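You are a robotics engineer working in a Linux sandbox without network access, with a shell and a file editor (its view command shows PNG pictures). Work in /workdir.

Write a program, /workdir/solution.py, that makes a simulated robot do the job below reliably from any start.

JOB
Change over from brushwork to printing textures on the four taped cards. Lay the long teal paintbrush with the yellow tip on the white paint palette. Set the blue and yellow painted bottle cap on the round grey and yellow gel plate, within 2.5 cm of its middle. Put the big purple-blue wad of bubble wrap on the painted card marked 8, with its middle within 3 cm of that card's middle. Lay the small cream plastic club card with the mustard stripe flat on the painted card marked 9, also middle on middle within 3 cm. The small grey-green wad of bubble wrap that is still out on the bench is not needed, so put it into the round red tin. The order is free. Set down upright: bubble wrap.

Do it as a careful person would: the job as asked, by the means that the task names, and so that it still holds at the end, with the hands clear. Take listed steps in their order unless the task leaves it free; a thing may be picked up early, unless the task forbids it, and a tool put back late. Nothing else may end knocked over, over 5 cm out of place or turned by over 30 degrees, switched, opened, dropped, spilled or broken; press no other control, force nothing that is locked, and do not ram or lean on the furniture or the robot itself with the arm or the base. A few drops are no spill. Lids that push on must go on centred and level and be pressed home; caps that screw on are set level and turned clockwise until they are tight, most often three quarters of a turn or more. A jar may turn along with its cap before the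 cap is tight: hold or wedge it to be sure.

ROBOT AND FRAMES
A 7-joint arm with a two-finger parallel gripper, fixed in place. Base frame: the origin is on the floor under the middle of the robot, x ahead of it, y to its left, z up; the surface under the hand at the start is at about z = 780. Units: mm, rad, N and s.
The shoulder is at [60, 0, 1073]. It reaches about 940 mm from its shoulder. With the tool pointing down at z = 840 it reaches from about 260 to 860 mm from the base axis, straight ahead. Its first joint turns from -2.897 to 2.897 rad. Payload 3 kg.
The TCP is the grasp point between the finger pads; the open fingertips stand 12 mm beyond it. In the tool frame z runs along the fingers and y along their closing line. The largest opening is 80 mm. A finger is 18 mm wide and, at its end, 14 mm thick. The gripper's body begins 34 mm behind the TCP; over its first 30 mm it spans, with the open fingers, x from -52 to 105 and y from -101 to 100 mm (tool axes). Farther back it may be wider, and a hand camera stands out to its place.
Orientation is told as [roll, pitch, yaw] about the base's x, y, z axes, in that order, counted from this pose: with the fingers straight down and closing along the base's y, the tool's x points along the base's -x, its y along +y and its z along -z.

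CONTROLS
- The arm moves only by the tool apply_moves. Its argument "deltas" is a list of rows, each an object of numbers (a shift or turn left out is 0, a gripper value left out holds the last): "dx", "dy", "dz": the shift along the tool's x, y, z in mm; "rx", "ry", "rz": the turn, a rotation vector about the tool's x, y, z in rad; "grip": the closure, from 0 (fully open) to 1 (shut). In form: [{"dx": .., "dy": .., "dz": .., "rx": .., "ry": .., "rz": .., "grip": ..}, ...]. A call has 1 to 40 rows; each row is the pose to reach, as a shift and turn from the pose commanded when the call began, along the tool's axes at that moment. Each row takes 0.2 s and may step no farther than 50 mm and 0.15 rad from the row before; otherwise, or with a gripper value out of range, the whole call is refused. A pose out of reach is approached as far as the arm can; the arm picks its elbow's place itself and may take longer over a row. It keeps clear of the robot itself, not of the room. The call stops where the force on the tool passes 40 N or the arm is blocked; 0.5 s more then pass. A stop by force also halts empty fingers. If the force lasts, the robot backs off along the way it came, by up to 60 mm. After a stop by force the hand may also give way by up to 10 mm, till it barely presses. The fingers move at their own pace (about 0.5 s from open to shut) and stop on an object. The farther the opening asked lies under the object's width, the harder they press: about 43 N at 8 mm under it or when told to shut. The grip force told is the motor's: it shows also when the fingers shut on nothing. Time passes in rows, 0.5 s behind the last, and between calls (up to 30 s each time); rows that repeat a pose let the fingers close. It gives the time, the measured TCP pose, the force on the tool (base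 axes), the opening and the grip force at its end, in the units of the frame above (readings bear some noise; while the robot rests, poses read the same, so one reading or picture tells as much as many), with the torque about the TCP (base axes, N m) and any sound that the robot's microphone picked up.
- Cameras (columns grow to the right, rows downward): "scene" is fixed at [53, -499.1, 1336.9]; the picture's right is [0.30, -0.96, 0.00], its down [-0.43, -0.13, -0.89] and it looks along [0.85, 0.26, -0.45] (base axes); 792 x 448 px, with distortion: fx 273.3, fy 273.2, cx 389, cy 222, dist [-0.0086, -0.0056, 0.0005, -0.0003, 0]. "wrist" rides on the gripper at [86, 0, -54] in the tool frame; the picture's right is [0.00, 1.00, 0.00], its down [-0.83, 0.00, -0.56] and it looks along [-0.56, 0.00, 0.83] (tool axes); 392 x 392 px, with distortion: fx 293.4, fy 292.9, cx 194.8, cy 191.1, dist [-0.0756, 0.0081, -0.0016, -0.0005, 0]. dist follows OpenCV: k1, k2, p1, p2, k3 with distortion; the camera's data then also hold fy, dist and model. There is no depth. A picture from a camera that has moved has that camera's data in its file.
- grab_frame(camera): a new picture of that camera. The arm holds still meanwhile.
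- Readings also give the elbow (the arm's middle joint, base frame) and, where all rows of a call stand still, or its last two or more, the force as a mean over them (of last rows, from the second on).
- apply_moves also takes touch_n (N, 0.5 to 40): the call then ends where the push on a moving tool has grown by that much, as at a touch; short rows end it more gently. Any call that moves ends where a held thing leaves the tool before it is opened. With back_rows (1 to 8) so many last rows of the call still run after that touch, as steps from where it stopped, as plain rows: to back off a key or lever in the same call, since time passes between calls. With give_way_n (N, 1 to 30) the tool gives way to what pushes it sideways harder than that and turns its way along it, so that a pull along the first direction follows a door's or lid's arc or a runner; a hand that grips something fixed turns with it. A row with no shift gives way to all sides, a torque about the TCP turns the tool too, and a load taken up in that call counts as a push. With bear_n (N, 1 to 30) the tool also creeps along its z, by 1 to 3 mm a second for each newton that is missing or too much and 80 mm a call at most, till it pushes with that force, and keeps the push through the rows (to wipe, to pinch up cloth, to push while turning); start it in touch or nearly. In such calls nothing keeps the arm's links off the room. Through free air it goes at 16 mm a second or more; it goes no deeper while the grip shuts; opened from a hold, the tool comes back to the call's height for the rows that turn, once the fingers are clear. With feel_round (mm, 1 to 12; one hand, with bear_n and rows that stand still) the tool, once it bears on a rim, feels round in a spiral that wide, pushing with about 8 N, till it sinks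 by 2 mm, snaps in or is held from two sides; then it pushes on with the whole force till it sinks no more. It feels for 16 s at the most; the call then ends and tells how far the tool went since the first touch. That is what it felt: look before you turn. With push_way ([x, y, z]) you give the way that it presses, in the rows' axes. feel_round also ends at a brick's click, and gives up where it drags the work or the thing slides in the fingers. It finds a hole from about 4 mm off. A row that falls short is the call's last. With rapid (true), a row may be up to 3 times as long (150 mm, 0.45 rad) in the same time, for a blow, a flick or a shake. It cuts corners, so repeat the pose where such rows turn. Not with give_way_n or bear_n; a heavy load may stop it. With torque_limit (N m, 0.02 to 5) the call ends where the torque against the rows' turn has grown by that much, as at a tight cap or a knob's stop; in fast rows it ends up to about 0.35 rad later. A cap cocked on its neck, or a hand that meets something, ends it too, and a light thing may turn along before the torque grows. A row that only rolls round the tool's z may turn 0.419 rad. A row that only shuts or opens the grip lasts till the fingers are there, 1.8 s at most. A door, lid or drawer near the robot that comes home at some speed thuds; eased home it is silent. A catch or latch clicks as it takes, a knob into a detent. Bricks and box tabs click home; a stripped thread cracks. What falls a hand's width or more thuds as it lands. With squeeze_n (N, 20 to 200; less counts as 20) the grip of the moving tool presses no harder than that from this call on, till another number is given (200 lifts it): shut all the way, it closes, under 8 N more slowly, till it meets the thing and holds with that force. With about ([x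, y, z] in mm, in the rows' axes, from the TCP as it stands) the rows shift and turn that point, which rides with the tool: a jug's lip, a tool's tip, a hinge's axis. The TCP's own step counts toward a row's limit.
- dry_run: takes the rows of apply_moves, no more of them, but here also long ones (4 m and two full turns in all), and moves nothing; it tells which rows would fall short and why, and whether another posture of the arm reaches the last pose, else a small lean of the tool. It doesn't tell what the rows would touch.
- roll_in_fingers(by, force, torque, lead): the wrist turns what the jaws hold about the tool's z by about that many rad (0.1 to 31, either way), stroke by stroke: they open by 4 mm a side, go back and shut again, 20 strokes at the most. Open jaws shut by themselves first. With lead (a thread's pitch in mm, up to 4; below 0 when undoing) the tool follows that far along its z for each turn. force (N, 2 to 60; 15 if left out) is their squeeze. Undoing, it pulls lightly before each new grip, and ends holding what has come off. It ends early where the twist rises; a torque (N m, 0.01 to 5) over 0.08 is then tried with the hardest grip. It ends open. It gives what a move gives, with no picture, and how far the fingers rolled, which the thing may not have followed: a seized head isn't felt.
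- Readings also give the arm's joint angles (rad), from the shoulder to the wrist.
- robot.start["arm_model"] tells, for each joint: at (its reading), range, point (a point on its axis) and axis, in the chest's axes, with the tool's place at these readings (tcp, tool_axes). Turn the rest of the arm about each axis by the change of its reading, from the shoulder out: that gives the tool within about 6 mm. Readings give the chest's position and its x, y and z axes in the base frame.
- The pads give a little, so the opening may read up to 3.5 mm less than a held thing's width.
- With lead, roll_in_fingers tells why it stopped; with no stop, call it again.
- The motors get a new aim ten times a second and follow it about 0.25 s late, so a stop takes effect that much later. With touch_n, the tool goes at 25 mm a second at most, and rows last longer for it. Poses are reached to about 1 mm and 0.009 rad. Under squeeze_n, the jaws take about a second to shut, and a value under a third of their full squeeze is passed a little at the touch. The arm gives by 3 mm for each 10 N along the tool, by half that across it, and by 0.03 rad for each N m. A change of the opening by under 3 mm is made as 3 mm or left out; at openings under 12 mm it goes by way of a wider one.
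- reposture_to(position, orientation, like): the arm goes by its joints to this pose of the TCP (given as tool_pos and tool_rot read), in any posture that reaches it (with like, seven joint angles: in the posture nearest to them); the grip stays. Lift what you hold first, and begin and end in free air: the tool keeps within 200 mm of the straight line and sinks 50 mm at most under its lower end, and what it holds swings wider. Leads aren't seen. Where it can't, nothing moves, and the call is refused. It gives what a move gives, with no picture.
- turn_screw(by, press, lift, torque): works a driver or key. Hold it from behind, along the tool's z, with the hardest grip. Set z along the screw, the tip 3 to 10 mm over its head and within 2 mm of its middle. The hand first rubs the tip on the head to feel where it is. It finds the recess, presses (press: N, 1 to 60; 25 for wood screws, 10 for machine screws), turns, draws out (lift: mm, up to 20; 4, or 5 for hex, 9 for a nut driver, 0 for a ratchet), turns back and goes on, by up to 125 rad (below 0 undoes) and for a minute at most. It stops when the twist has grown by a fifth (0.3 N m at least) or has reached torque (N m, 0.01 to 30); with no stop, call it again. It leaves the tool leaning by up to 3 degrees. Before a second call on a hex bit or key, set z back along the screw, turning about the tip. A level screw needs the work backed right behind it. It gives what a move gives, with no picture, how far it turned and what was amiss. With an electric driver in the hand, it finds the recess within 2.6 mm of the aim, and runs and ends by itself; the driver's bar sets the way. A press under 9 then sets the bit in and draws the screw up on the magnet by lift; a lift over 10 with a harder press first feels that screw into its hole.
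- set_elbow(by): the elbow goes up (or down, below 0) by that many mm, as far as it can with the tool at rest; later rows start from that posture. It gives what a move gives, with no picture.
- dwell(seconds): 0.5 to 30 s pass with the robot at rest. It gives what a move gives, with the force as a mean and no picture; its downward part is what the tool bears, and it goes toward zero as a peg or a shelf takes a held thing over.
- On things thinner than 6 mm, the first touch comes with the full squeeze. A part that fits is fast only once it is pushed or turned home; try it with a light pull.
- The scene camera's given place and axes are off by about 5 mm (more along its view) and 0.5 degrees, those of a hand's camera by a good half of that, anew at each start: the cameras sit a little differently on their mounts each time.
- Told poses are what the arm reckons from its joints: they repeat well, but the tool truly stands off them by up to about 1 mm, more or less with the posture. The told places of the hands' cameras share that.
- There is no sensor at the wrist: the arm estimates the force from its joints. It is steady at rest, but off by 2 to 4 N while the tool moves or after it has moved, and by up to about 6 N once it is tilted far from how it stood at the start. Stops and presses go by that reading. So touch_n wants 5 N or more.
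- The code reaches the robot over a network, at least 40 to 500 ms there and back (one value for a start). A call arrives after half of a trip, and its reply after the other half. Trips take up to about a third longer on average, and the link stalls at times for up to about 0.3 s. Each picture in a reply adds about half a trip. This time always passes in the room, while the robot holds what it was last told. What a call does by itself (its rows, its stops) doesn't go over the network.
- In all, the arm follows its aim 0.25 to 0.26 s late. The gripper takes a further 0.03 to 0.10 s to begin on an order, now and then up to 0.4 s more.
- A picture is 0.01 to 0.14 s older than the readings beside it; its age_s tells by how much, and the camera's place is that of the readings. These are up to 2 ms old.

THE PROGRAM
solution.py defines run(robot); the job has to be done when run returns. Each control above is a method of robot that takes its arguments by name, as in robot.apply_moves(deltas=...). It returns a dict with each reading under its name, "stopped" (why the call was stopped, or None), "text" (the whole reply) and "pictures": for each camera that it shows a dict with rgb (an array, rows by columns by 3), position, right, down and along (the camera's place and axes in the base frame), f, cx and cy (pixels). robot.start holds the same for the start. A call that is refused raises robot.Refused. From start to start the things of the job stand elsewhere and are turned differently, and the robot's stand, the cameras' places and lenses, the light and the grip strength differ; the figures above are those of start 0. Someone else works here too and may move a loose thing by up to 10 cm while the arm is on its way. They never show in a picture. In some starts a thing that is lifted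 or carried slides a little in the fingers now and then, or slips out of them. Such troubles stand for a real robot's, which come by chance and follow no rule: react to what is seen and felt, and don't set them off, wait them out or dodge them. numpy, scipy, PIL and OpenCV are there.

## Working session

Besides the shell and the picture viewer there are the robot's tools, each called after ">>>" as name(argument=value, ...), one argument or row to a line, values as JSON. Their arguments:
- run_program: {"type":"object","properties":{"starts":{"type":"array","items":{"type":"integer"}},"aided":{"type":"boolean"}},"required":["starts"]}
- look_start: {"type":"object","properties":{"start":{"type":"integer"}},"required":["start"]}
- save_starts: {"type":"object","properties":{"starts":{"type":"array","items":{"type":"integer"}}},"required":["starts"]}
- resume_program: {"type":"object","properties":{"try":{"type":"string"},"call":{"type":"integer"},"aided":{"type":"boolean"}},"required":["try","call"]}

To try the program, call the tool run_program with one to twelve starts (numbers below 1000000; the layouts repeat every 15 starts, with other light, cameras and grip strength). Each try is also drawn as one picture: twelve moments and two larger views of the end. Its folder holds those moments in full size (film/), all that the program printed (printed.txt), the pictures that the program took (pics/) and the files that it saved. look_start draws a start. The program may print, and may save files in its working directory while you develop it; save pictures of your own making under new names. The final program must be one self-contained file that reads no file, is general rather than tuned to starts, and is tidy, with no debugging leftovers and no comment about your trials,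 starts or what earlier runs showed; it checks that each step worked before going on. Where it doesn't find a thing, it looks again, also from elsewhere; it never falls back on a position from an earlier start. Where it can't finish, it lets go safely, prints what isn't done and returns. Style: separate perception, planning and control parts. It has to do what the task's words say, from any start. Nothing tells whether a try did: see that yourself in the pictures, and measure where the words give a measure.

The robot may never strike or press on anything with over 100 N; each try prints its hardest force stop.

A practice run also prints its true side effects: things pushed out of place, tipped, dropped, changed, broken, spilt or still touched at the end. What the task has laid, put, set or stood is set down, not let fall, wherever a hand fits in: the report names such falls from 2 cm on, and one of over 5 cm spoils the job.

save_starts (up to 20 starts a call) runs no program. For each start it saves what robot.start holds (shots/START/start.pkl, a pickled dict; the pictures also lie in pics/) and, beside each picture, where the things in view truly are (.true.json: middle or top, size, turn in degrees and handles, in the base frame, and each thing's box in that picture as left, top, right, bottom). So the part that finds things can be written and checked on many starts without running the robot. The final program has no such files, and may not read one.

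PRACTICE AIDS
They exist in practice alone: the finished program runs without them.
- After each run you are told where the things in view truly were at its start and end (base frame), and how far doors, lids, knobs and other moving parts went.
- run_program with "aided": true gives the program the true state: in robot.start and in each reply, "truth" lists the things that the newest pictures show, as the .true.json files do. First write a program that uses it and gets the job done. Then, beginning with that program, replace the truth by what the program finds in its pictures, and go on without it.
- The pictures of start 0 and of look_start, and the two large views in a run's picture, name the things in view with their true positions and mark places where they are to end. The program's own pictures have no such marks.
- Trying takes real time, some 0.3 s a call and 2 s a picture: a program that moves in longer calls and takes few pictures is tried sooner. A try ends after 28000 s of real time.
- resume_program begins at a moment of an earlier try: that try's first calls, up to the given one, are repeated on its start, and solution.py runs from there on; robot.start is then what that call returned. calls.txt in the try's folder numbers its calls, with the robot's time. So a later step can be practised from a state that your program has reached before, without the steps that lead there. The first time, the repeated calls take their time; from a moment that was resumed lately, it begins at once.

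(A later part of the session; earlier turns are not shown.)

```bash
cd /workdir && cat src/c_find.py
```

```text
# ======================================================================== perception: flat things

import os; VIV=float(os.environ.get('VIV',2)); BL=float(os.environ.get('BL',0.8))
WOOD = np.array([176.0, 128.0, 72.0])


def hue(rgb):
    """Red and blue against green, as logarithms: a colour without its lightness."""
    logs = np.log(np.asarray(rgb, np.float32) + 8)
    return logs[..., ::2] - logs[..., 1:2]


def white_balance(views):
    """The gains for red, green and blue that give the bench's wood its known colour."""
    hues = np.vstack([hue(view.rgb[::4, ::4]).reshape(-1, 2) for view in views])
    wood = hue(WOOD)
    for reach in (0.3, 0.25, 0.2, 0.15):
        wood = np.median(hues[np.linalg.norm(hues - wood, axis=1) < reach], 0)
    return np.exp(np.insert(hue(WOOD) - wood, 1, 0))


def vivid(rgb):
    """Colours with their hue stressed, since light and shade tell less about a thing."""
    rgb = np.asarray(rgb, np.float32)
    return VIV * rgb - (VIV-1)*rgb.mean(-1, keepdims=True)


class Look:
    """Pictures of one part of the bench."""

    def __init__(self, views, level):
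        self.views, self.level = views, level

    def mosaic(self, grid, z, images=None):
        """The level z as seen from above, each part from the pictures that look down on it best."""
        points = grid.points(z)
        total, weights = 0, 0
        for view, image in zip(self.views, images or [view.rgb for view in self.views]):
            values, seen = view.sample(points, image)
            weight = (seen * view.steepness(points) ** 20)[..., None]
            total, weights = total + weight * values, weights + weight
        return (total / (weights + 1e-30)).astype(np.float32), weights[..., 0] > 0

    def best_views(self, point, count=5):
        showing = [view for view in self.views if view.shows(point[None], 5)[0]]
        showing.sort(key=lambda view: -view.steepness(point))
        return [view for view in showing[:count] if view.steepness(point) > 0.88 * showing[0].steepness(point)]


def peaks(scores, spacing, count):
    """The cells of the highest local maxima."""
    cells = np.argwhere((scores == ndimage.maximum_filter(scores, 2 * int(spacing) + 1)) & (scores > 0))
    return [tuple(cell) for cell in cells[np.argsort(-scores[tuple(cells.T)])[:count]]]


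def turned(places, angle):
    return places @ np.array([[np.cos(angle), np.sin(angle)], [-np.sin(angle), np.cos(angle)]])


@dataclass(frozen=True)
class Patch:
    """A box or an oval of one colour, in a thing's own frame."""
    is_oval: bool
    colour: tuple
    middle: tuple
    size: tuple
    degrees: float = 0.0

    def cover(self, places, softness):
        local, half = np.abs(turned(places - self.middle, -np.radians(self.degrees))), np.array(self.size) / 2
        beyond = (np.linalg.norm(local / half, axis=-1) - 1) * half.min() if self.is_oval else (local - half).max(-1)
        return (1 - np.tanh(beyond / softness))[..., None] / 2


oval, box = functools.partial(Patch, True), functools.partial(Patch, False)


class Sketch:
    """How a thing looks from above, as patches painted over each other; grain is its finest detail."""

    def __init__(self, grain, *patches):
        self.grain, self.patches = grain, patches
        self.half = np.max([np.abs(patch.middle) + np.array(patch.size) / 2 for patch in patches], 0)
        self.extent = np.linalg.norm(self.half)
        count = int(4 * self.extent / grain) + 8 if any(patch.middle != (0, 0) for patch in patches) else 1
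        self.headings = np.arange(count) * 2 * np.pi / count

    def paint(self, places, softness):
        """The colour at places, weighted by how far the thing covers them, and that cover."""
        colour, cover = np.zeros(3), 0
        for patch in self.patches:
            part = patch.cover(places, softness)
            colour, cover = colour + part * (vivid(patch.colour) - colour), cover + part * (1 - cover)
        return colour, cover


TEAL, TAPE, PAPER, INK = (55, 95, 130), (32, 128, 220), (205, 206, 204), (42, 42, 46)
BLUE_PAINT, PALE_YELLOW, ORANGE = (58, 100, 215), (205, 198, 130), (210, 160, 45)
SKETCHES = {
    BRUSH: Sketch(2, box(TEAL, (-23, 0), (154, 4)), oval(TEAL, (-5, 0), (118, 6)), box(TEAL, (32, 0), (44, 6)),
                  box((162, 152, 150), (68, 0), (28, 4.5)), oval((195, 168, 75), (90, 0), (18, 7))),
    CAP: Sketch(2, oval((42, 43, 110), (0, 0), (30, 30)), oval((182, 172, 132), (-3, -3), (23, 14), -54)),
    CLUB_CARD: Sketch(3, box((195, 175, 135), (0, 0), (86, 54)), box((127, 100, 28), (30.8, 0), (24.4, 54)),
                      box((150, 132, 100), (-12, 13.5), (45, 5)), box((176, 156, 118), (-12, -11), (46, 22))),
    PALETTE: Sketch(4, box((182, 176, 189), (0, 0), (140, 111)),
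                    *[oval((148, 143, 160), (along, -36), (25, 25)) for along in (-54, -27, 0, 27)],
                    oval((204, 192, 22), (53, -37), (27, 23)), oval((166, 110, 21), (-50, -41), (24, 8), 35),
                    oval((43, 43, 72), (-29, -42), (12, 8)), oval((74, 116, 80), (2, -42), (15, 7), 20),
                    oval((31, 107, 119), (25, 33), (24, 45), 9), oval((79, 92, 102), (-3, 19), (11, 24), -20)),
    GEL_PLATE: Sketch(3, oval((148, 133, 115), (0, 0), (74, 74)), oval(ORANGE, (-15, -20), (35, 21), -31),
                      oval(ORANGE, (-30, -4), (9, 19)), oval((209, 204, 87), (20, -13), (21, 32), -6),
                      oval((177, 152, 58), (-20, 14), (12, 19)), oval((20, 16, 39), (-1, 4), (14, 15)),
                      oval((71, 60, 91), (-3, 19), (17, 11))),
    TIN: Sketch(4, oval((145, 98, 55), (0, 0), (164, 164)), oval((100, 35, 25), (0, 0), (141, 141)),
                oval((20, 12, 10), (0, 0), (137, 137)), oval((52, 42, 32), (0, 0), (90, 90))),
    CARD_8: Sketch(4, box(TAPE, (0, 1), (152, 108)), box(PAPER, (0, 1), (132, 89)),
                   oval(INK, (40.5, 2), (13, 12)), oval(INK, (40.5, -9), (14, 13)),
                   oval(PAPER, (40.5, 3), (6, 8)), oval(PAPER, (40.5, -10), (7, 9)),
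                   box(PALE_YELLOW, (6, 33), (42, 15)), oval(BLUE_PAINT, (-19, 7), (65, 25), -41),
                   oval(BLUE_PAINT, (13, -24), (37, 17), -24), oval(BLUE_PAINT, (-40, -24), (22, 28)),
                   oval((82, 158, 220), (-22, -16), (56, 22), -25)),
    CARD_9: Sketch(4, box(TAPE, (-10, -1), (130, 92), 4), box(PAPER, (0, 1), (130, 71), 4),
                   oval(INK, (-22, 5), (15, 17)), oval(INK, (-20, -3), (7, 16), -30), oval(PAPER, (-22, 5), (6, 12)),
                   oval((165, 185, 210), (48, -37), (60, 22), 27), box(PALE_YELLOW, (-28, -28), (70, 15), 6),
                   oval(BLUE_PAINT, (38, -13), (42, 25), 24), oval((75, 115, 155), (9, -10), (50, 15), 33),
                   oval(BLUE_PAINT, (-32, -12), (18, 8), 25)),
}
DIMMEST, BRIGHTEST = 0.45, 1.8


def sweep(sketch, images):
    """How well the sketch matches at each cell of some level images, and at which heading."""
    size = images.shape[1:3]
    planes = np.concatenate([images, images.sum(3, keepdims=True), (images ** 2).sum(3, keepdims=True)], 3)
    spectra = fft.rfft2(np.moveaxis(planes, 3, 0))
    radius = int(sketch.extent / sketch.grain) + 1
    places = Grid.around((0, 0), radius * sketch.grain, sketch.grain).places()
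    best, best_heading = np.zeros(images.shape[:3], np.float32), np.zeros(images.shape[:3])
    for heading in sketch.headings:
        colour, cover = sketch.paint(turned(places, -heading), 0.7 * sketch.grain)
        colour, weight = colour / (cover + 1e-6), cover ** 4
        mean = (colour * weight).sum((0, 1)) / weight.sum()
        pattern = float(np.sum(weight * (colour - mean) ** 2))
        colour -= mean.mean()
        power = float(np.sum(weight * colour ** 2))
        kernels = np.moveaxis(np.dstack([weight * colour, weight]), 2, 0).astype(np.float32)
        kernels = fft.rfft2(kernels, size).conj()[:, None]
        cross = fft.irfft2((spectra[:3] * kernels[:3]).sum(0), size)
        sums, squares = fft.irfft2(spectra[3:] * kernels[3], size)
        gain = np.clip(cross / power, DIMMEST, BRIGHTEST)
        misfit = squares - sums ** 2 / float(3 * weight.sum()) - gain * (2 * cross - gain * power)
        score = 1 / (1 + np.abs(misfit) / (gain ** 2 * pattern))
        score -= 0.6 * np.array([cv2.blur(plane, (9, 9)) for plane in score])
        best_heading[score > best] = heading
        best = np.maximum(best, score)
    return np.roll(best, radius, (1, 2)), np.roll(best_heading, radius, (1, 2))


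class SketchFit:
    """Compares a sketch, laid at a pose (x, y, z of its face, heading), with pictures."""

    def __init__(self, sketch):
        self.step = max(1.0, 0.5 * sketch.grain)
        self.leeway = np.diag([4, 4, 0, 4 / sketch.extent * (len(sketch.headings) > 1)])[[0, 1, 3]]
        self.places = Grid(-sketch.half - 7, sketch.half + 7, self.step).places()
        self.colour, self.cover = sketch.paint(self.places, 1.3 * self.step)
        self.inside = self.cover[..., 0] > 0.04
        self.veils = (self.cover * np.dstack([self.places, np.ones(self.inside.shape)]))[:, :, None] * np.ones((3, 1))

    def parts(self, view, pose):
        """Where the picture shows the thing, its own colours there, and those that it hides."""
        points = np.dstack([turned(self.places, pose[3]), np.zeros(self.inside.shape)]) + pose[:3]
        values, seen = view.sample(points, view.vivid)
        margin = np.dstack([values, values ** 2, np.ones_like(values[..., 0])]) * (seen & ~self.inside)[..., None]
        margin = cv2.GaussianBlur(margin, (0, 0), 3.5 / self.step) + 1e-4 * margin.mean((0, 1)) + 1e-9
        mean = margin[..., :3] / margin[..., 6:]
        spread = np.sqrt(np.abs(margin[..., 3:6] / margin[..., 6:] - mean ** 2))
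        behind, used = np.clip(values, mean - spread, mean + spread), seen & self.inside
        return used, (values - (1 - self.cover) * behind)[used], (self.cover * behind)[used]

    def unveiled(self, used, colours):
        """Colours less the even or sloping grey that glare or shade may have laid over them."""
        veils = self.veils[used].reshape(-1, 3)
        amounts = np.linalg.solve(veils.T @ veils + 1e-3 * np.eye(3), veils.T @ colours.ravel())
        return colours - (veils @ amounts).reshape(-1, 3)

    def misfit(self, used, own):
        colour, own = self.unveiled(used, self.colour[used]), self.unveiled(used, own)
        return own - colour * np.clip(np.sum(own * colour) / (np.sum(colour ** 2) + 1e-9), DIMMEST, BRIGHTEST)

    def refined(self, view, pose):
        """The nearby pose, at the same height, that fits a picture best."""
        def misfits(change):
            used, own, _ = self.parts(view, pose + change @ self.leeway)
            misfit = np.zeros(self.colour.shape)
            misfit[used] = self.misfit(used, own)
            return np.append(np.arcsinh(misfit / 40), change)

        change = np.zeros(3)
        for probe in (0.4, 0.3, 0.2, 0.15, 0.1, 0.1):
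            slopes = np.array([misfits(change + probe * way) - misfits(change - probe * way) for way in np.eye(3)])
            change -= 2.6 * probe * np.linalg.solve(slopes @ slopes.T, slopes @ misfits(change))
        return pose + change @ self.leeway

    def score(self, view, pose):
        """The share that the sketch explains, of what neither the background nor one plain colour does."""
        used, own, hidden = self.parts(view, pose)
        cover = self.cover[used]
        if cover.sum() < 0.6 * self.cover.sum():
            return 0.0
        plain = self.unveiled(used, own - cover * np.sum(own * cover, 0) / np.sum(cover ** 2))
        return 1 - np.sum(self.misfit(used, own) ** 2) / (min(np.sum((own - hidden) ** 2), np.sum(plain ** 2)) + 1e-9)


def sketch_candidates(sketch, views, middle, reach, z):
    """The poses at which the pictures, each on its own, are most like the sketch."""
    cells = fft.next_fast_len(int(2 * min(reach + sketch.extent, 290) / sketch.grain), real=True)
    grids = [Grid.around(middle if reach < 200 else view.target(z), (cells - 1) * sketch.grain / 2, sketch.grain)
             for view in views]
    samples = [view.sample(grid.points(z), view.vivid) for view, grid in zip(views, grids)]
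    scores, headings = sweep(sketch, np.array([values for values, _ in samples]))
    found = []
    for view, grid, (_, seen), score, heading in zip(views, grids, samples, scores, headings):
        for cell in peaks(score * seen * (apart(grid.places(), middle) < reach), 12 / sketch.grain, 3):
            found.append((score[cell], view, np.array([*grid.place(cell), z, heading[cell]])))
    return sorted(found, key=lambda candidate: -candidate[0])[:12]


def crossing(views, poses):
    """The one pose that pictures agree on: where their lines of sight to it cross."""
    poses = np.array(poses)
    rays = unit(poses[:, :3] - [view.place for view in views])
    across = np.eye(3) - rays[:, :, None] * rays[:, None]
    weak = np.diag([0, 0, 0.002])
    place = np.linalg.solve(across.sum(0) + weak, np.einsum("nij,nj->i", across, poses[:, :3]) + weak @ poses[0, :3])
    return np.append(place, poses[0, 3] + np.median(wrapped(poses[:, 3] - poses[0, 3])))


def agreed(fit, views, pose):
    """The pose fitted to all pictures that show the thing about as well as the best one."""
    for _ in range(2):
        poses = [fit.refined(view, pose) for view in views]
        scores = np.array([fit.score(view, pose) for view, pose in zip(views, poses)])
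        good = np.flatnonzero(scores >= scores.max() - 0.15)
        pose = crossing([views[i] for i in good], [poses[i] for i in good])
    return pose


def find_flat(kind, look, middle, reach):
    """The best match of a kind's sketch in any one picture, then fitted to all pictures that agree."""
    sketch = SKETCHES[kind]
    fit, tried = SketchFit(sketch), []
    for likeness, view, pose in sketch_candidates(sketch, look.views, middle, reach, look.level + kind.height + 5):
        pose = fit.refined(view, pose)
        tried.append((likeness * fit.score(view, pose), pose))
    merit, pose = max(tried, key=lambda trial: trial[0], default=(0, None))
    if merit < 0.01:
        return None,0,0,0
    views = look.best_views(pose[:3])
    pose = agreed(fit, views, pose)
    return Thing(kind, pose[:3] - kind.height * UP, pose[3]),merit,np.array([fit.score(view,pose) for view in views]),tried


def find(kind, look, middle, reach):
    return None
```

```bash
cd /workdir && cat src/d_plan.py src/e_arm.py
```

```text
# ======================================================================== planning

STRETCHED_ELBOW = 0.5
LOWEST_TRAVEL, HIGHEST_TRAVEL = 170.0, 250.0
HAND_BOXES = (((-19, 19), (-101, 101), (-55, -34)), ((-28, 28), (-102, 102), (-112, -55)),
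              ((-52, -28), (-18, 18), (-85, -44)), ((72, 113), (-16, 16), (-85, -45)),
              ((25, 75), (-8, 8), (-100, -68)), ((0, 70), (-70, 0), (-140, -104)),
              ((-45, 45), (-45, 45), (-200, -104)))
ALL_ROUND = np.radians(np.arange(0, 360, 10))


class Kinematics:
    """Forward and inverse kinematics from the arm model that the robot reports."""

    def __init__(self, start):
        model = start["arm_model"]
        chest, axes = np.array(start["chest position"]), np.array(start["chest axes"]).T
        self.zero = np.array(model["at"])
        self.low, self.high = np.array(model["range"]).T
        self.points = chest + np.array(model["point"]) @ axes.T
        self.axes = unit(np.array(model["axis"]) @ axes.T)
        self.tcp = chest + axes @ np.array(model["tcp"])
        self.tool = Rotation.from_matrix(axes @ np.array(model["tool_axes"]).T).as_matrix()
        self.shoulder = self.points[1]

    def forward(self, joints):
        """Tool places and turns, and the joints' points and axes, for rows of joint angles."""
        turn = np.tile(np.eye(3), (len(joints), 1, 1))
        shift = np.zeros((len(joints), 3))
        points, axes = [], []
        for point, axis, angle in zip(self.points, self.axes, (joints - self.zero).T):
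            points.append(turn @ point + shift)
            axes.append(turn @ axis)
            turn = turn @ Rotation.from_rotvec(np.outer(angle, axis)).as_matrix()
            shift = points[-1] - turn @ point
        return turn @ self.tcp + shift, turn @ self.tool, np.stack(points, 1), np.stack(axes, 1)

    def natural(self, places, turns):
        """Elbow-up postures that face the given poses."""
        bearing = np.arctan2(places[:, 1] - self.shoulder[1], places[:, 0] - self.shoulder[0])
        roll = bearing - np.arctan2(-turns[:, 0, 1], turns[:, 1, 1])
        middle = (self.low[6] + self.high[6]) / 2
        joints = np.tile([0.0, 0.3, 0.0, 2.0, 0.0, 1.0, 0.0], (len(places), 1))
        joints[:, 0], joints[:, 6] = bearing, middle + wrapped(roll - middle)
        return joints

    def inverse(self, places, turns, seeds=None):
        """Joint angles for many poses, and the room (rad) they leave; the room is -1 out of reach."""
        joints = self.natural(places, turns) if seeds is None else seeds.copy()
        for step in range(60):
            at, facing, points, axes = self.forward(joints)
            twist = Rotation.from_matrix(turns @ facing.transpose(0, 2, 1)).as_rotvec()
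            error = np.hstack([(places - at) / 400, twist])
            jacobian = np.concatenate([np.cross(axes, at[:, None] - points) / 400, axes], 2)
            solver = jacobian @ np.linalg.inv(jacobian.transpose(0, 2, 1) @ jacobian + 2e-4 * np.eye(6))
            wish = (np.maximum(self.low + 0.35 - joints, 0) - np.maximum(joints - self.high + 0.35, 0))
            wish[:, 2] -= 0.15 * joints[:, 2]
            wish *= 0.5 * (step < 45)
            error_left = error - np.einsum("nji,nj->ni", jacobian, wish)
            change = wish + np.einsum("nji,ni->nj", solver, error_left)
            change *= np.minimum(1, 0.3 / (np.abs(change).max(1, keepdims=True) + 1e-9))
            joints = np.clip(joints + change, self.low, self.high)
            joints[:, 3] = np.maximum(joints[:, 3], STRETCHED_ELBOW)
        room = np.minimum(joints - self.low, self.high - joints).min(1)
        room = np.minimum(room, joints[:, 3] - STRETCHED_ELBOW)
        return joints, np.where(np.abs(error).max(1) < 0.002, room, -1.0)

    def postures(self, poses, seeds=None):
        return self.inverse(np.array([pose.place for pose in poses]), np.array([pose.turn for pose in poses]), seeds)


def overhead(kinematics, pose, level):
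    """The pose and posture over a pose from which the arm can travel, as high as it reaches well."""
    poses = [pose.at_height(max(pose.place[2], level + z)) for z in np.linspace(HIGHEST_TRAVEL, LOWEST_TRAVEL, 5)]
    postures, room = kinematics.postures(poses)
    choice = np.minimum(room, 0.2).argmax()
    return poses[choice], postures[choice]


def viewpoint(kinematics, joints, target, distance, slant=0.0, yaws=ALL_ROUND):
    """A pose in easy reach from which the hand camera looks at the target, leaning by about slant."""
    options = list(itertools.product(yaws, np.radians(np.arange(0, 50, 8))))
    turns = [hand_turn(yaw, CAMERA_TILT - lean) for yaw, lean in options]
    poses = [Pose(target - turn @ (distance * CAMERA_AXES[:, 2] + CAMERA_PLACE), turn) for turn in turns]
    postures, room = kinematics.postures(poses)
    cost = (np.abs(np.array(options)[:, 1] - slant) + 0.06 * np.abs(postures - joints).max(1)
            + 3 * np.maximum(0.35 - room, 0))
    return poses[cost.argmin()]


def box_points(boxes, spacing):
    """Points on the faces of boxes."""
    points = []
    for box in boxes:
        ticks = [np.linspace(low, high, int((high - low) / spacing) + 2) for low, high in box]
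        lattice = np.array(list(itertools.product(*ticks)))
        points.append(lattice[(np.isclose(lattice[..., None], box)).any((1, 2))])
    return np.vstack(points)


def finger_points(opening):
    inner = opening / 2
    one = box_points((((-9, 9), (inner, inner + FINGER_THICKNESS), (-6, FINGERTIP)),
                      ((-10, 10), (inner, inner + 26), (-34, -6))), 6)
    return np.vstack([one, one * [1, -1, 1]])


class Surroundings:
    """The distance to what stands on the bench near a place."""

    def __init__(self, grid, level, points, things):
        self.grid, self.level = grid, level
        tops = np.full(grid.shape, level)
        cells = np.round(grid.cell(points)).astype(int)
        inside = ((cells >= 0) & (cells < grid.shape)).all(1)
        np.maximum.at(tops, tuple(cells[inside].T), points[inside, 2])
        for thing in things:
            beyond = thing.beyond(grid.places())
            covered = np.abs(beyond + 2) < 3 if thing.kind is TIN else beyond < 1
            tops[covered] = np.maximum(tops[covered], thing.top[2])
        solid = level + grid.step * np.arange(80) < tops[..., None]
        solid[0, 0, 0] = True
        self.gaps = (ndimage.distance_transform_edt(~solid) - ndimage.distance_transform_edt(solid)) * grid.step

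    def gap(self, points):
        cells = np.concatenate([self.grid.cell(points), (points[..., 2:] - self.level) / self.grid.step], -1)
        return ndimage.map_coordinates(self.gaps, np.moveaxis(cells, -1, 0), order=1, mode="nearest")


@dataclass
class Option:
    """One way to take or to put a thing. Two options go together when they have the same hold."""
    poses: list
    hold: float
    cost: float = 0.0
    safety: float = 0.0

    @property
    def merit(self):
        return self.safety - self.cost


def feasible(options, kinematics, surroundings, opening):
    """The options that can be done, with their safety: 1 with ample room for hand, fingers and joints."""
    places = np.array([[pose.place for pose in option.poses] for option in options])
    turns = np.array([[pose.turn for pose in option.poses] for option in options])

    def spread(points):
        return np.einsum("nkij,pj->nkpi", turns, points) + places[:, :, None]

    body = spread(box_points(HAND_BOXES, 14))
    margins = [(surroundings.gap(body).min((1, 2)) - 3) / 22,
               (body[..., 2].min((1, 2)) - surroundings.level - 1) / 3,
               (surroundings.gap(spread(finger_points(opening))).min((1, 2)) + 3) / 15]
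    safety = np.minimum(np.min(margins, 0), 1)
    above = places[:, -1] * [1, 1, 0] + (surroundings.level + LOWEST_TRAVEL) * UP
    for place, turn in ((places[:, 0], turns[:, 0]), (above, turns[:, -1])):
        hopeful = safety > 0
        if hopeful.any():
            room = kinematics.inverse(place[hopeful], turn[hopeful])[1]
            safety[hopeful] = np.minimum(safety[hopeful], np.where(room > 0.04, 0.4 + 2.5 * room, 0))
    for option, value in zip(options, safety):
        option.safety = value
    return [option for option in options if option.safety > 0]


def best(options, hold):
    fitting = [option for option in options if option.hold == hold]
    if not fitting:
        raise Trouble("there is no room for the hand")
    return max(fitting, key=lambda option: option.merit)


def best_pair(takes, puts):
    """The take and the put with one hold of which the worse is best."""
    holds = {option.hold for option in takes} & {option.hold for option in puts}
    if not holds:
        raise Trouble("there is no room for the hand")
    pairs = [(best(takes, hold), best(puts, hold)) for hold in sorted(holds)]
    return max(pairs, key=lambda pair: 3 * min(pair[0].merit, pair[1].merit) + pair[0].merit + pair[1].merit)


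def fingertips_on(place, turn):
    """The pose over a place in which the lowest corner of the fingertips is level with it."""
    return Pose(place + (9 * abs(turn[2, 0]) - FINGERTIP * turn[2, 2]) * UP, turn)


def spots_around(middle, radii):
    """The middle and rings of places round it, each with its distance from the middle."""
    rings = [(middle + radius * level_way(heading), radius) for radius in radii for heading in ALL_ROUND[::4]]
    return [(middle, 0)] + rings


def leaning_hand(edge, outward, lean, side, opening, depth):
    """The hand leans outward, and a card's edge lies on its lower pad, depth up from the tip."""
    along = -outward * np.sin(lean) - UP * np.cos(lean)
    lower = outward * np.cos(lean) - UP * np.sin(lean)
    turn = np.column_stack([np.cross(side * lower, along), side * lower, along])
    return Pose(edge + (depth - FINGERTIP) * along - opening / 2 * lower, turn)


def pitches(low, high):
    return np.radians(np.arange(low, high + 1, 8))


def pinches(place, yaws, tilts, cost=0.0):
    """Options with the fingertips just over the surface at a place."""
    return [Option([fingertips_on(place + 2 * UP, hand_turn(yaw, pitch))], pitch, cost + 0.3 * abs(pitch))
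            for yaw, pitch in itertools.product(yaws, tilts)]


def clasps(place, tilts, cost=0.0):
    """Options with the TCP at a place."""
    return [Option([Pose(place, hand_turn(yaw, pitch))], pitch, cost + 0.5 * abs(pitch))
            for yaw, pitch in itertools.product(ALL_ROUND, tilts)]


WEDGE_LEAN = np.radians(28)
WEDGE_OPENING = 22.5
WEDGE_DEPTH = 10.0
CARD_DEPTH = 16.0
SLIDE_OPENING = 24.0


def wedge_poses(card, outward, side):
    """The way to take a card by its faces: beside its end, round its end, and up about its far end."""
    length = card.kind.length
    far_end = card.foot - length / 2 * outward
    wedged = leaning_hand(far_end + length * outward, outward, WEDGE_LEAN, side, WEDGE_OPENING, WEDGE_DEPTH)
    poses = [wedged.shifted(8 * outward), wedged]
    for rise in (3, 12, 22, 32, 42, 52, 61):
        inward = max(length - np.sqrt(length ** 2 - (rise + 16) ** 2) - 9, -1.0)
        poses.append(wedged.shifted(rise * UP - inward * outward))
    return poses


def laying_poses(middle, outward, side, depth=CARD_DEPTH):
    """The way to lay a card: far end down, near end lowered on the lower pad, and out from under it."""
    length = CLUB_CARD.length
    far_end = middle - (length / 2 - 9) * outward

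    def stage(slope, lean, opening, depth):
        edge = far_end + length * (outward * np.cos(np.radians(slope)) + UP * np.sin(np.radians(slope)))
        return leaning_hand(edge, outward, np.radians(lean), side, opening, depth)

    poses = [stage(50, 40, 0, depth)]
    poses += [stage(slope, np.interp(slope, [13, 42], [30, 40]), SLIDE_OPENING, np.interp(slope, [13, 42], [10, depth]))
              for slope in (42, 34, 26, 19, 13)]
    return poses + [poses[-1].shifted(20 * outward)]


# ======================================================================== control


class Dropped(Trouble):
    """The held thing has left the fingers."""


class Refusal(Trouble):
    """The robot would not make a move."""


class Arm:
    """Moves the robot and keeps its newest readings."""

    def __init__(self, robot):
        self.robot, self.readings = robot, robot.start
        self.kinematics = Kinematics(robot.start)
        self.level = ROUGH_LEVEL
        self.loaded = False

    @property
    def pose(self):
        return Pose(np.array(self.readings["tool_pos"], float), hand_turn(*self.readings["tool_rot"][::-1]))

    @property
    def joints(self):
        return np.array(self.readings["joint angles"], float)

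    @property
    def opening(self):
        return self.readings["width"]

    @property
    def grip_force(self):
        return self.readings["finger_force"]

    def call(self, control, **arguments):
        """Runs a control and tells whether it ended at a touch; other stops are troubles."""
        try:
            self.readings = control(**arguments)
        except self.robot.Refused as refusal:
            raise Refusal(f"a move was refused: {refusal}") from None
        stop = self.readings["stopped"] or ""
        if "left the tool" in stop:
            if self.loaded:
                self.loaded = False
                raise Dropped("it slipped out of the fingers")
        elif stop and "as much as was asked" not in stop:
            raise Trouble(f"the arm was stopped: {stop}")
        return "as much as was asked" in stop

    def row(self, pose):
        now = self.pose
        shift = now.turn.T @ (pose.place - now.place)
        twist = Rotation.from_matrix(now.turn.T @ pose.turn).as_rotvec()
        return dict(zip(("dx", "dy", "dz", "rx", "ry", "rz"), map(float, (*shift, *twist))))

    def follow(self, *poses, step=40.0, **options):
        """Goes through the poses in straight steps, and tells whether a touch ended the way."""
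        way, last = [], self.pose
        for pose in poses:
            shift, twist = pose.place - last.place, Rotation.from_matrix(last.turn.T @ pose.turn).as_rotvec()
            count = int(max(np.linalg.norm(shift) / step, np.linalg.norm(twist) / 0.13)) + 1
            way += [Pose(last.place + part * shift, last.turn @ Rotation.from_rotvec(part * twist).as_matrix())
                    for part in np.arange(1, count + 1) / count]
            last = pose
        return any(self.call(self.robot.apply_moves, deltas=[self.row(pose) for pose in way[first:first + 40]],
                             **options) for first in range(0, len(way), 40))

    def shift(self, shift, **options):
        return self.follow(self.pose.shifted(shift), **options)

    def feel_down(self, pose, beyond, force=6.0):
        """Goes straight down to the pose and up to beyond past it; tells how far over it a touch came."""
        touched = (self.follow(pose.shifted(8 * UP), step=5, touch_n=force + 2)
                   or self.follow(pose.shifted(-beyond * UP), step=1.2, touch_n=force))
        return self.pose.place[2] - pose.place[2] if touched else None

    def open_to(self, opening, **options):
        closure = float(np.clip(1 - opening / WIDE_OPEN, 0, 1))
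        self.call(self.robot.apply_moves, deltas=[{"grip": closure}] * 2, **options)

    def shut(self, force):
        self.open_to(0.0, squeeze_n=force)

    def let_go(self, opening):
        self.loaded = False
        self.open_to(opening)

    def rise(self):
        above = overhead(self.kinematics, self.pose, self.level)[0]
        if above.place[2] > self.pose.place[2] + 5:
            self.follow(above, step=25 if self.loaded else 45)

    def swing(self, pose, posture):
        """Goes by the joints to a pose in free air, in two halves if the robot finds no direct way."""
        try:
            self.reposture(pose, posture)
        except Refusal:
            halfway = (self.joints + posture) / 2
            places, turns = self.kinematics.forward(halfway[None])[:2]
            self.reposture(*overhead(self.kinematics, Pose(places[0], turns[0]), self.level))
            self.reposture(pose, posture)

    def reposture(self, pose, posture):
        angles = Rotation.from_matrix(pose.turn @ TOOL_DOWN).as_euler("xyz")
        self.call(self.robot.reposture_to, position=pose.place.tolist(), orientation=angles.tolist(),
                  like=posture.tolist())

    def travel(self, pose):
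        """Goes up, over everything on the bench and straight down to the pose."""
        above, posture = overhead(self.kinematics, pose, self.level)
        self.rise()
        self.swing(above, posture)
        if above.place[2] > pose.place[2]:
            self.follow(pose, step=25 if self.loaded else 40)

    def picture(self):
        return View(self.robot.grab_frame(camera="wrist")["pictures"]["wrist"], self.opening)
```

```bash
cd /workdir && cat src/f_job.py
```

```text
# ======================================================================== the job

SURVEY_SPOTS = ((330, -220), (330, 40), (330, 300), (330, 550), (545, 480), (545, 250), (545, 20), (545, -210),
                (760, -130), (760, 110), (760, 350))
LOOK_DISTANCE = 400.0
HOVER = 85.0


class Scout:
    """Takes the hand camera where it is needed, and keeps what it has found."""

    def __init__(self, arm):
        self.arm, self.mount, self.level = arm, np.zeros(6), ROUGH_LEVEL
        self.things, self.points = {}, np.zeros((0, 3))

    def view(self):
        return self.arm.picture().correct(self.mount)

    def aim(self, spot, slant=0.0, yaws=ALL_ROUND):
        target = np.array([spot[0], spot[1], self.level])
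        self.arm.travel(viewpoint(self.arm.kinematics, self.arm.joints, target, LOOK_DISTANCE, slant, yaws))

    def survey(self, kinds):
        """Looks over the whole bench, calibrates the camera and notes where the things are."""
        views = []
        for spot, slant in [(spot, 0.0) for spot in SURVEY_SPOTS] + [((740, 250), 0.6), ((740, 0), 0.6)]:
            self.aim(spot, slant)
            views.append(self.view())
        self.mount, self.level = calibrate(views)
        self.arm.level = self.level
        look = Look(views, self.level)
        for kind in kinds:
            self.note(kind, find(kind, look, (550, 180), 520))

    def note(self, kind, thing):
        self.things.pop(kind, None)
        if thing:
            self.things[kind] = thing
        return thing

    def scan(self, spot):
        """A picture from over the spot, and four from round that place."""
        self.aim(spot)
        middle, views = self.arm.pose, [self.view()]
        for heading in np.radians([45, 135, 225, 315]):
            self.arm.follow(middle.shifted(52 * level_way(heading)))
            views.append(self.view())
        return Look(views, self.level)

    def locate(self, kind):
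        """Finds a thing from close by, and gives it with the pictures of its surroundings."""
        for attempt in range(4):
            if kind not in self.things:
                self.survey([kind])
            if kind in self.things:
                spot = self.things[kind].foot
                look = self.scan(spot)
                thing = self.note(kind, find(kind, look, spot, 170))
                if thing and apart(thing.foot, spot) < 45:
                    return thing, look
        raise Trouble(f"the {kind.name} was not found")

    def confirm(self, thing):
        """The thing as a new picture shows it, if it still stands where it stood."""
        fresh = find(thing.kind, Look([self.view()], self.level), thing.foot, 60)
        if fresh is None or apart(fresh.foot, thing.foot) > 8:
            raise Trouble(f"the {thing.kind.name} has been moved")
        return fresh

    def forget(self, thing):
        """Clears the obstacle points of a thing that is not in the way."""
        on_it = (thing.beyond(self.points) < 12) & (self.points[:, 2] < thing.top[2] + 14)
        self.points = self.points[~on_it]

    def surroundings(self, thing, look, ignored):
        """What stands round a thing, from the pictures and from what is known."""
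        kept = ~look.views[0].shows(self.points, 45) & (self.points[:, 2] > self.level + 30)
        self.points = np.vstack([self.points[kept], raised_points(look.views, self.level)])
        for kind in self.things.keys() - {TIN}:
            self.forget(self.things[kind])
        known = [other for other in self.things.values() if other.kind not in ignored]
        return Surroundings(Grid.around(thing.foot, 240, 3.0), self.level, self.points, known)


class Task:
    """Moves one thing to its goal."""
    kind = goal = None
    opening = release = WIDE_OPEN
    tolerance = 0.0

    def __init__(self, arm, scout):
        self.arm, self.scout = arm, scout

    def is_done(self, thing, goal):
        return apart(thing.foot, goal.foot) < self.tolerance

    def plan_puts(self):
        goal, look = self.scout.locate(self.goal)
        ignored = [self.kind] if self.goal is TIN else [self.kind, self.goal]
        surroundings = self.scout.surroundings(goal, look, ignored)
        return goal, feasible(self.puts(goal, surroundings), self.arm.kinematics, surroundings, self.release)

    def attempt(self):
        goal, puts = self.plan_puts()
        thing, look = self.scout.locate(self.kind)
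        surroundings = self.scout.surroundings(thing, look, [self.kind])
        take, put = best_pair(feasible(self.takes(thing, look), self.arm.kinematics, surroundings, self.opening), puts)
        try:
            self.fetch(thing, take)
            self.deliver(goal, put)
        except Dropped:
            self.scout.note(self.kind, Thing(self.kind, self.arm.pose.at_height(self.scout.level).place))
            raise
        finally:
            self.clear_hand(take)
        if self.kind in (BIG_WAD, SMALL_WAD):
            for yaw in (-0.7, 0.7):
                self.scout.aim(goal.foot, 0.6, np.arctan2(goal.foot[1], goal.foot[0]) + np.array([yaw, yaw + np.pi]))
                find(self.kind, Look([self.scout.view()], self.scout.level), goal.foot, 100)
        if not self.is_done(self.scout.locate(self.kind)[0], goal):
            raise Trouble("it does not lie as it should")

    def fetch(self, thing, take):
        self.arm.open_to(self.opening)
        self.arm.travel(take.poses[0].shifted(HOVER * UP))
        shift = (self.scout.confirm(thing).foot - thing.foot) * [1, 1, 0]
        self.take([pose.shifted(shift) for pose in take.poses])

    def deliver(self, goal, put, tries=3):
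        try:
            self.arm.travel(put.poses[0].shifted(HOVER * UP))
            self.scout.confirm(goal)
            self.put(put.poses)
            self.scout.note(self.kind, Thing(self.kind, goal.top))
        except Trouble:
            if not self.arm.loaded or tries == 1:
                raise
            goal, puts = self.plan_puts()
            self.deliver(goal, best(puts, put.hold), tries - 1)

    def clear_hand(self, take):
        """Sets down what is still held where it was taken, and lifts the open hand away."""
        if self.arm.loaded:
            self.arm.travel(take.poses[0].shifted(HOVER * UP))
            self.arm.feel_down(take.poses[0], 3)
        self.arm.let_go(max(self.arm.opening, self.release))
        self.arm.rise()

    def lift(self):
        self.arm.loaded = True
        self.arm.shift(60 * UP, step=12)

    def leave(self):
        self.arm.let_go(self.release)
        self.arm.shift(70 * UP, step=14)


class PinchTask(Task):
    """A low, rigid thing is taken with the fingertips just over the surface."""

    def take(self, poses):
        touch = self.arm.feel_down(poses[0], 8)
        if touch is None or touch > 2.5:
            raise Trouble("the fingers did not come down beside it")
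        self.arm.shift(2 * UP)
        self.arm.shut(25)
        if abs(self.arm.opening - self.kind.width + 1.5) > 3.5:
            raise Trouble("the fingers did not close on it")
        self.lift()

    def put(self, poses):
        if self.arm.feel_down(poses[0], 8) is None:
            raise Trouble("nothing bears it")
        self.arm.shift(0.8 * UP)
        self.leave()


class BrushTask(PinchTask):
    kind, goal, opening, release, tolerance = BRUSH, PALETTE, 32.0, 17.0, 35.0

    def takes(self, brush, look):
        return pinches(brush.foot, brush.heading + np.array([0, np.pi]), pitches(-16, 16))

    def puts(self, palette, surroundings):
        return [option for askew in (0, 0.2, -0.2) for option in
                pinches(palette.top, palette.heading + askew + np.array([0, np.pi]), pitches(-16, 16), abs(askew))]


class CapTask(PinchTask):
    kind, goal, opening, release, tolerance = CAP, GEL_PLATE, 45.0, 41.0, 21.0

    def takes(self, cap, look):
        return pinches(cap.foot, ALL_ROUND, pitches(-24, 32))

    def puts(self, plate, surroundings):
        return [option for spot, off in spots_around(plate.top, [11])
                for option in pinches(spot, ALL_ROUND, pitches(-24, 32), off / 50)]


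class WadTask(Task):
    """A soft wad is clasped near its top, gently, so that it stays upright."""
    grip_height = 59.0

    def takes(self, wad, look):
        return clasps(wad.foot + self.grip_height * UP, pitches(-24, 24))

    def take(self, poses):
        if self.arm.follow(poses[0], step=5, touch_n=6):
            raise Trouble("the fingers came down on it")
        for opening in np.arange(self.kind.width - 8, 4, -4):
            self.arm.open_to(opening)
            if self.arm.grip_force > 7:
                return self.lift()
        raise Trouble("the fingers did not close on it")

    def put(self, poses):
        self.arm.feel_down(poses[0], 1.5, force=5)
        self.leave()


class BigWadTask(WadTask):
    kind, goal, tolerance = BIG_WAD, CARD_8, 24.0

    def puts(self, card, surroundings):
        return [option for spot, off in spots_around(card.top, [10])
                for option in clasps(spot + self.grip_height * UP, pitches(-16, 16), off / 40)]


class SmallWadTask(WadTask):
    kind, goal, opening, release, tolerance = SMALL_WAD, TIN, 64.0, 46.0, 60.0

    def puts(self, tin, surroundings):
        options = []
        for spot, off in spots_around(tin.foot + 4 * UP, [14, 28]):
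            crowding = max(0.0, 34 - surroundings.gap(spot + np.outer([50, 65], UP)).min()) / 12
            options += clasps(spot + self.grip_height * UP, pitches(-24, 24), crowding)
        return options


class CardTask(Task):
    """The club card is taken by its faces, with a leaning hand, and let down on the lower pad."""
    kind, goal, opening, release, tolerance = CLUB_CARD, CARD_9, WEDGE_OPENING, SLIDE_OPENING, 24.0

    def takes(self, card, look):
        self.scout.aim(card.foot, np.radians(48), card.heading + np.radians([-90, 90]))
        find(CLUB_CARD, Look([self.scout.view()], self.scout.level), card.foot, 1)
        return [Option(wedge_poses(card, level_way(card.heading + turn), side), side)
                for turn in (0, np.pi) for side in (1, -1)]

    def puts(self, card, surroundings):
        return [Option(laying_poses(card.top, level_way(card.heading + turn), side), side, 0.6 * abs(np.sin(turn)))
                for turn in ALL_ROUND for side in (1, -1)]

    def take(self, poses):
        arm = self.arm
        touch = arm.feel_down(poses[0], 5, force=5)
        if touch is None or abs(touch) > 4:
            raise Trouble("the lower finger did not come down on the bench")
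        poses = [pose.shifted((touch + 0.3) * UP) for pose in poses]
        arm.follow(poses[1], step=2)
        arm.shut(20)
        arm.follow(*poses[2:], step=4)
        arm.shift(-3 * UP)
        arm.open_to(12)
        arm.shift(10 * arm.pose.turn[:, 2], step=3)
        arm.shut(20)
        self.lift()

    def put(self, poses):
        arm = self.arm
        touch = arm.feel_down(poses[0], 10, force=5)
        if touch is None:
            raise Trouble("the card did not meet the bench")
        arm.shift(0.5 * UP)
        arm.let_go(self.release)
        arm.follow(*poses[1:], step=4)
        arm.shift(60 * UP, step=15)


def run(robot):
    arm = Arm(robot)
    scout = Scout(arm)
    tasks = [task(arm, scout) for task in (SmallWadTask, BrushTask, BigWadTask, CapTask, CardTask)]
    scout.survey([kind for task in tasks for kind in (task.kind, task.goal)])
    for task in tasks:
        for attempt in range(3):
            try:
                task.attempt()
                break
            except Trouble as trouble:
                print(f"{task.kind.name}: {trouble}")
```

```bash
cd /workdir && cat dev/aid.py dev/off.py dev/w1.py dev/x3.py dev/sum.sh dev/x.sh
```

```text
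# ---------------- dev harness (not part of the final program)
import pickle, time, traceback
NAMES={BRUSH:'round paintbrush',CAP:'large painted bottle cap',BIG_WAD:'blue bubble wrap wad',SMALL_WAD:'green bubble wrap wad',CLUB_CARD:'plastic club card',PALETTE:'paint palette',GEL_PLATE:'round gel plate',TIN:'red scrap tin',CARD_8:'number 8 card',CARD_9:'number 9 card'}
TRUTH={}; SHOTS=[]; LOOKS=[]; _log=None
def log(*x):
    global _log
    if _log is None: _log=open('log.txt','w')
    _log.write(' '.join(str(v) for v in x)+'\n'); _log.flush()
def tr(n):
    t=TRUTH.get(n,{}); return f"{n.split()[0]}{t.get('centre')} y{t.get('yaw')} t{t.get('tilt')}"
def true_thing(kind,T=None):
    t=(T or TRUTH).get(NAMES[kind])
    if not t: return None
    c=np.array(t.get('centre',t.get('top')),float)
    if t.get('foot_top_z'): c[2]=t['foot_top_z'][0]+(2 if kind is BRUSH else 0)
    return Thing(kind,c,np.radians(t['yaw']+(90 if kind is PALETTE else 0)))
class Proxy:
    def __init__(s,robot):
        s.r=robot; s.start=robot.start; s.Refused=robot.Refused; s.n=0; s.last=robot.start
        for t in robot.start.get('truth',[]) or []: TRUTH[t['name']]=t
    def __getattr__(s,name):
        f=getattr(s.r,name)
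        def g(**k):
            s.n+=1
            o=f(**k)
            for t in o.get('truth',[]) or []:
                old=TRUTH.get(t['name']); TRUTH[t['name']]=t
                if old and old.get('centre') and (np.abs(np.array(old['centre'])-t['centre']).max()>1.5 or abs((old.get('tilt') or 0)-(t.get('tilt') or 0))>2): log('      *',tr(t['name']),'was',old['centre'])
            if name=='grab_frame':
                SHOTS.append(dict(pic=o['pictures'][k['camera']],w=s.last['width'],truth=dict(TRUTH),p=s.last['tool_pos'],rot=s.last['tool_rot'],call=s.n))
            else:
                s.last=o
                if o['tool_pos'][2]<1000 or o['stopped']: log(s.n,name[:5],o['tool_pos'],np.round(o['tool_rot'],2),'F',o['wrist_force'],'w',o['width'],o['finger_force'],{a:b for a,b in k.items() if a.endswith('_n')} or '',(o['stopped'] or '')[:60],[l for l in o['text'].split('\n') if 'sound' in l.lower() or 'heard' in l.lower()] or '')
            return o
        return g
_picture=Arm.picture
def picture(self):
    v=_picture(self); v.index=len(SHOTS)-1; return v
Arm.picture=picture
_find=find
def find(kind,look,middle,reach,*a,**k):
    truth=true_thing(kind)
    if STUB:
        thing=truth if truth and apart(truth.foot,np.array(middle))<reach*1.2 else None
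    else: thing=_find(kind,look,middle,reach,*a,**k)
    LOOKS.append(dict(kind=kind.name,views=[v.index for v in look.views],middle=np.array(middle),reach=reach))
    log('  find',kind.name,len(look.views),thing and (thing.foot.round(1),round(np.degrees(thing.heading),1)),'' if STUB or not truth else f'true {truth.foot} {np.degrees(truth.heading):.0f}')
    return thing
_calibrate=calibrate
def calibrate(views):
    r=_calibrate(views); log('calibrate',r[0].round(4),r[1]); return r
_best_pair=best_pair
def best_pair(takes,puts):
    log('  options',len(takes),len(puts)); r=_best_pair(takes,puts)
    for o in r: log('  plan',o.poses[0].place.round(),np.degrees(Rotation.from_matrix(o.poses[0].turn@TOOL_DOWN).as_euler('xyz')).round(),'safety %.2f cost %.2f'%(o.safety,o.cost))
    return r
_follow=Arm.follow
def follow(self,*a,**k):
    r=_follow(self,*a,**k)
    if WATCH and self.pose.place[2]<WATCH and (CARDING or self.loaded): self.picture()
    return r
Arm.follow=follow
CARDING=False
_attempt=Task.attempt
def attempt(self,*a,**k):
    global CARDING
    CARDING=self.kind is CLUB_CARD
    log('==',self.kind.name,'cpu %.0f'%time.process_time()); return _attempt(self,*a,**k)
Task.attempt=attempt
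_print=print
def print(*x): log('!!',*x); _print(*x)
_run=run
def run(robot):
    try: _run(Proxy(robot))
    except Exception: print(traceback.format_exc()[-900:])
    finally: pickle.dump(dict(shots=SHOTS,looks=LOOKS),open('rec.pkl','wb')); log('end cpu %.0f'%time.process_time())
import sys,pickle,time,glob,re,os
sys.path.insert(0,'/workdir/dev'); os.chdir('/workdir')
exec(''.join(open(f).read() for f in sorted(glob.glob('src/[a-f]_*.py'))))
from mont import mont
NAMES={BRUSH:'round paintbrush',CAP:'large painted bottle cap',BIG_WAD:'blue bubble wrap wad',SMALL_WAD:'green bubble wrap wad',CLUB_CARD:'plastic club card',PALETTE:'paint palette',GEL_PLATE:'round gel plate',TIN:'red scrap tin',CARD_8:'number 8 card',CARD_9:'number 9 card'}
KINDS={k.name:k for k in NAMES}
np.set_printoptions(suppress=True,precision=2,linewidth=170)
def true_thing(kind,T):
    t=T.get(NAMES[kind])
    if not t: return None
    c=np.array(t.get('centre',t.get('top')),float)
    if t.get('foot_top_z'): c[2]=t['foot_top_z'][0]+(2 if kind is BRUSH else 0)
    return Thing(kind,c,np.radians(t['yaw']+(90 if kind is PALETTE else 0)))
class Rec:
    def __init__(s,d):
        s.dir=d; r=pickle.load(open(d+'/rec.pkl','rb')); s.shots=r['shots']; s.looks=r['looks']; s.start=int(d.split('start')[-1]); s._v={}
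        s.mount=np.zeros(6); s.tint=np.ones(3,np.float32); c=d+'/cal.pkl'
        if os.path.exists(c): s.mount,s.level=pickle.load(open(c,'rb'))
        else: s.mount,s.level=calibrate(s.views(s.looks[0]['views'])); pickle.dump((s.mount,s.level),open(c,'wb'))
        s.tint=white_balance(s.views(s.looks[0]['views']))
        s.kin=Kinematics(pickle.load(open(f'shots/{s.start%15}/start.pkl','rb')))
    def views(s,ids):
        vs=[View(s.shots[i]['pic'],s.shots[i]['w']).correct(s.mount) for i in ids]
        for v in vs: v.rgb=v.rgb*s.tint; v.vivid=vivid(cv2.GaussianBlur(v.rgb,(0,0),BL))
        return vs
    def look(s,L): return Look(s.views(L['views']),s.level)
    def truth(s,L): return s.shots[L['views'][-1]]['truth']
    def of(s,kind,n=None): return [L for L in s.looks if L['kind']==kind.name and (n is None or len(L['views'])==n)]
def bgr(a): return np.clip(a,0,255).astype(np.uint8)[...,::-1].copy()
def up(a): return a[::-1,::-1].copy()
def heat(a,lo,hi): return cv2.applyColorMap(np.clip((a-lo)/(hi-lo)*255,0,255).astype(np.uint8),cv2.COLORMAP_TURBO)
exec(open('/workdir/dev/off.py').read())
cv2.setNumThreads(1)
mode=sys.argv[1]; kinds=[k for k in SKETCHES if any(a in k.name for a in sys.argv[2].split(','))]
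dirs=sorted(glob.glob('runs/01[014]*')); 
if len(sys.argv)>3: dirs=[d for d in dirs if d.split('start')[1] in sys.argv[3].split(',')]
for kind in kinds:
  rows=[]
  for d in dirs:
    R=Rec(d)
    Ls=R.of(kind,13)[:1] if mode=='s' else R.of(kind,5)[:1] if mode=='r' else R.of(kind,5)[-1:]
    for L in Ls:
        th=true_thing(kind,R.truth(L)); t0=time.process_time()
        f,merit,sc,tried=find_flat(kind,R.look(L),L['middle'],L['reach'] if mode=='s' else 130)
        if f is None or apart(f.foot,th.foot)>12: print('  MISS',kind.name,R.start,f and f.foot,merit,th.foot); continue
        riv=max([m for m,p in tried if apart(p,th.foot)>30],default=0)
        rows.append([merit,riv,np.sort(sc)[-2:].mean(),*turned(f.foot[:2]-th.foot[:2],-th.heading),f.foot[2]-th.foot[2],np.degrees(wrapped(f.heading-th.heading))*(kind is not TIN),time.process_time()-t0])
  rows=np.array(rows); print(mode,kind.name,len(rows),'merit rival score du dv dz dh t'); print(np.percentile(rows,[0,50,100],axis=0))

def print(*x): log("!!",*x)
def lay(arm,scout,kind,rng,dest):
    """dev: take the standing wad with a leaning hand and lay it down with its tip along a heading"""
    thing,look=scout.locate(kind); sur=scout.surroundings(thing,look,[kind]); op=80 if kind is BIG_WAD else 64
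    place=np.array([*thing.foot[:2],780.+(56 if kind is BIG_WAD else 52)])
    opts=feasible(clasps(place,np.radians([-32])),arm.kinematics,sur,op); pose=max(opts,key=lambda o:o.merit).poses[0]
    arm.open_to(op); arm.travel(pose.shifted(HOVER*UP)); arm.follow(pose,step=5,touch_n=6)
    for i in range(3): arm.shut(20)
    arm.loaded=True; arm.shift(80*UP,step=20)
    h=45 if kind is BIG_WAD else 30
    sur=scout.surroundings(Thing(kind,np.append(dest,780.)),scout.scan(dest),[kind])
    opts=feasible(clasps(np.array([*dest,780.+h]),np.radians([48])),arm.kinematics,sur,op); opts=[o for o in opts if o.safety>0.4] or opts
    pose=opts[rng.integers(len(opts))].poses[0]
    arm.travel(pose.shifted(HOVER*UP)); arm.feel_down(pose,10,force=5); arm.let_go(op); arm.shift(70*UP,step=14)
    print('laid',kind.name,'tip heading',np.degrees(np.arctan2(-pose.turn[1,2],-pose.turn[0,2])).round(),TRUTH[NAMES[kind]])
def shots(scout,kind):
    scout.arm.open_to(80); scout.note(kind,true_thing(kind)); th=scout.locate(kind)[0]
    for yaw in (-0.8,0.8):
        scout.aim(th.foot,0.6,np.arctan2(th.foot[1],th.foot[0])+np.array([yaw,yaw+np.pi])); find(kind,Look([scout.view()],scout.level),th.foot,100)
def _run(robot):
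    arm=Arm(robot); scout=Scout(arm); rng=np.random.default_rng(int(abs(robot.start['tool_pos'][0])*10))
    scout.survey(list(NAMES))
    for kind in (BIG_WAD,SMALL_WAD):
        shots(scout,kind)
        try: lay(arm,scout,kind,rng,true_thing(kind).foot[:2])
        except Trouble as e: print(e); arm.let_go(80)
        shots(scout,kind)
    scout.survey(list(NAMES))
#!/bin/bash
# short summary of run logs
for d in "$@"; do echo "#### $d"; grep -E "plan|!!|end|left the|force on the tool passed|blocked" $d/log.txt | grep -v "w [0-9.]* [0-9.]*  *stopped in row 2: the held" | cut -c1-150; done
#!/bin/bash
cd /workdir; ./build.sh stub 0; echo "$2" >> solution.py; cat dev/$1.py >> solution.py
```

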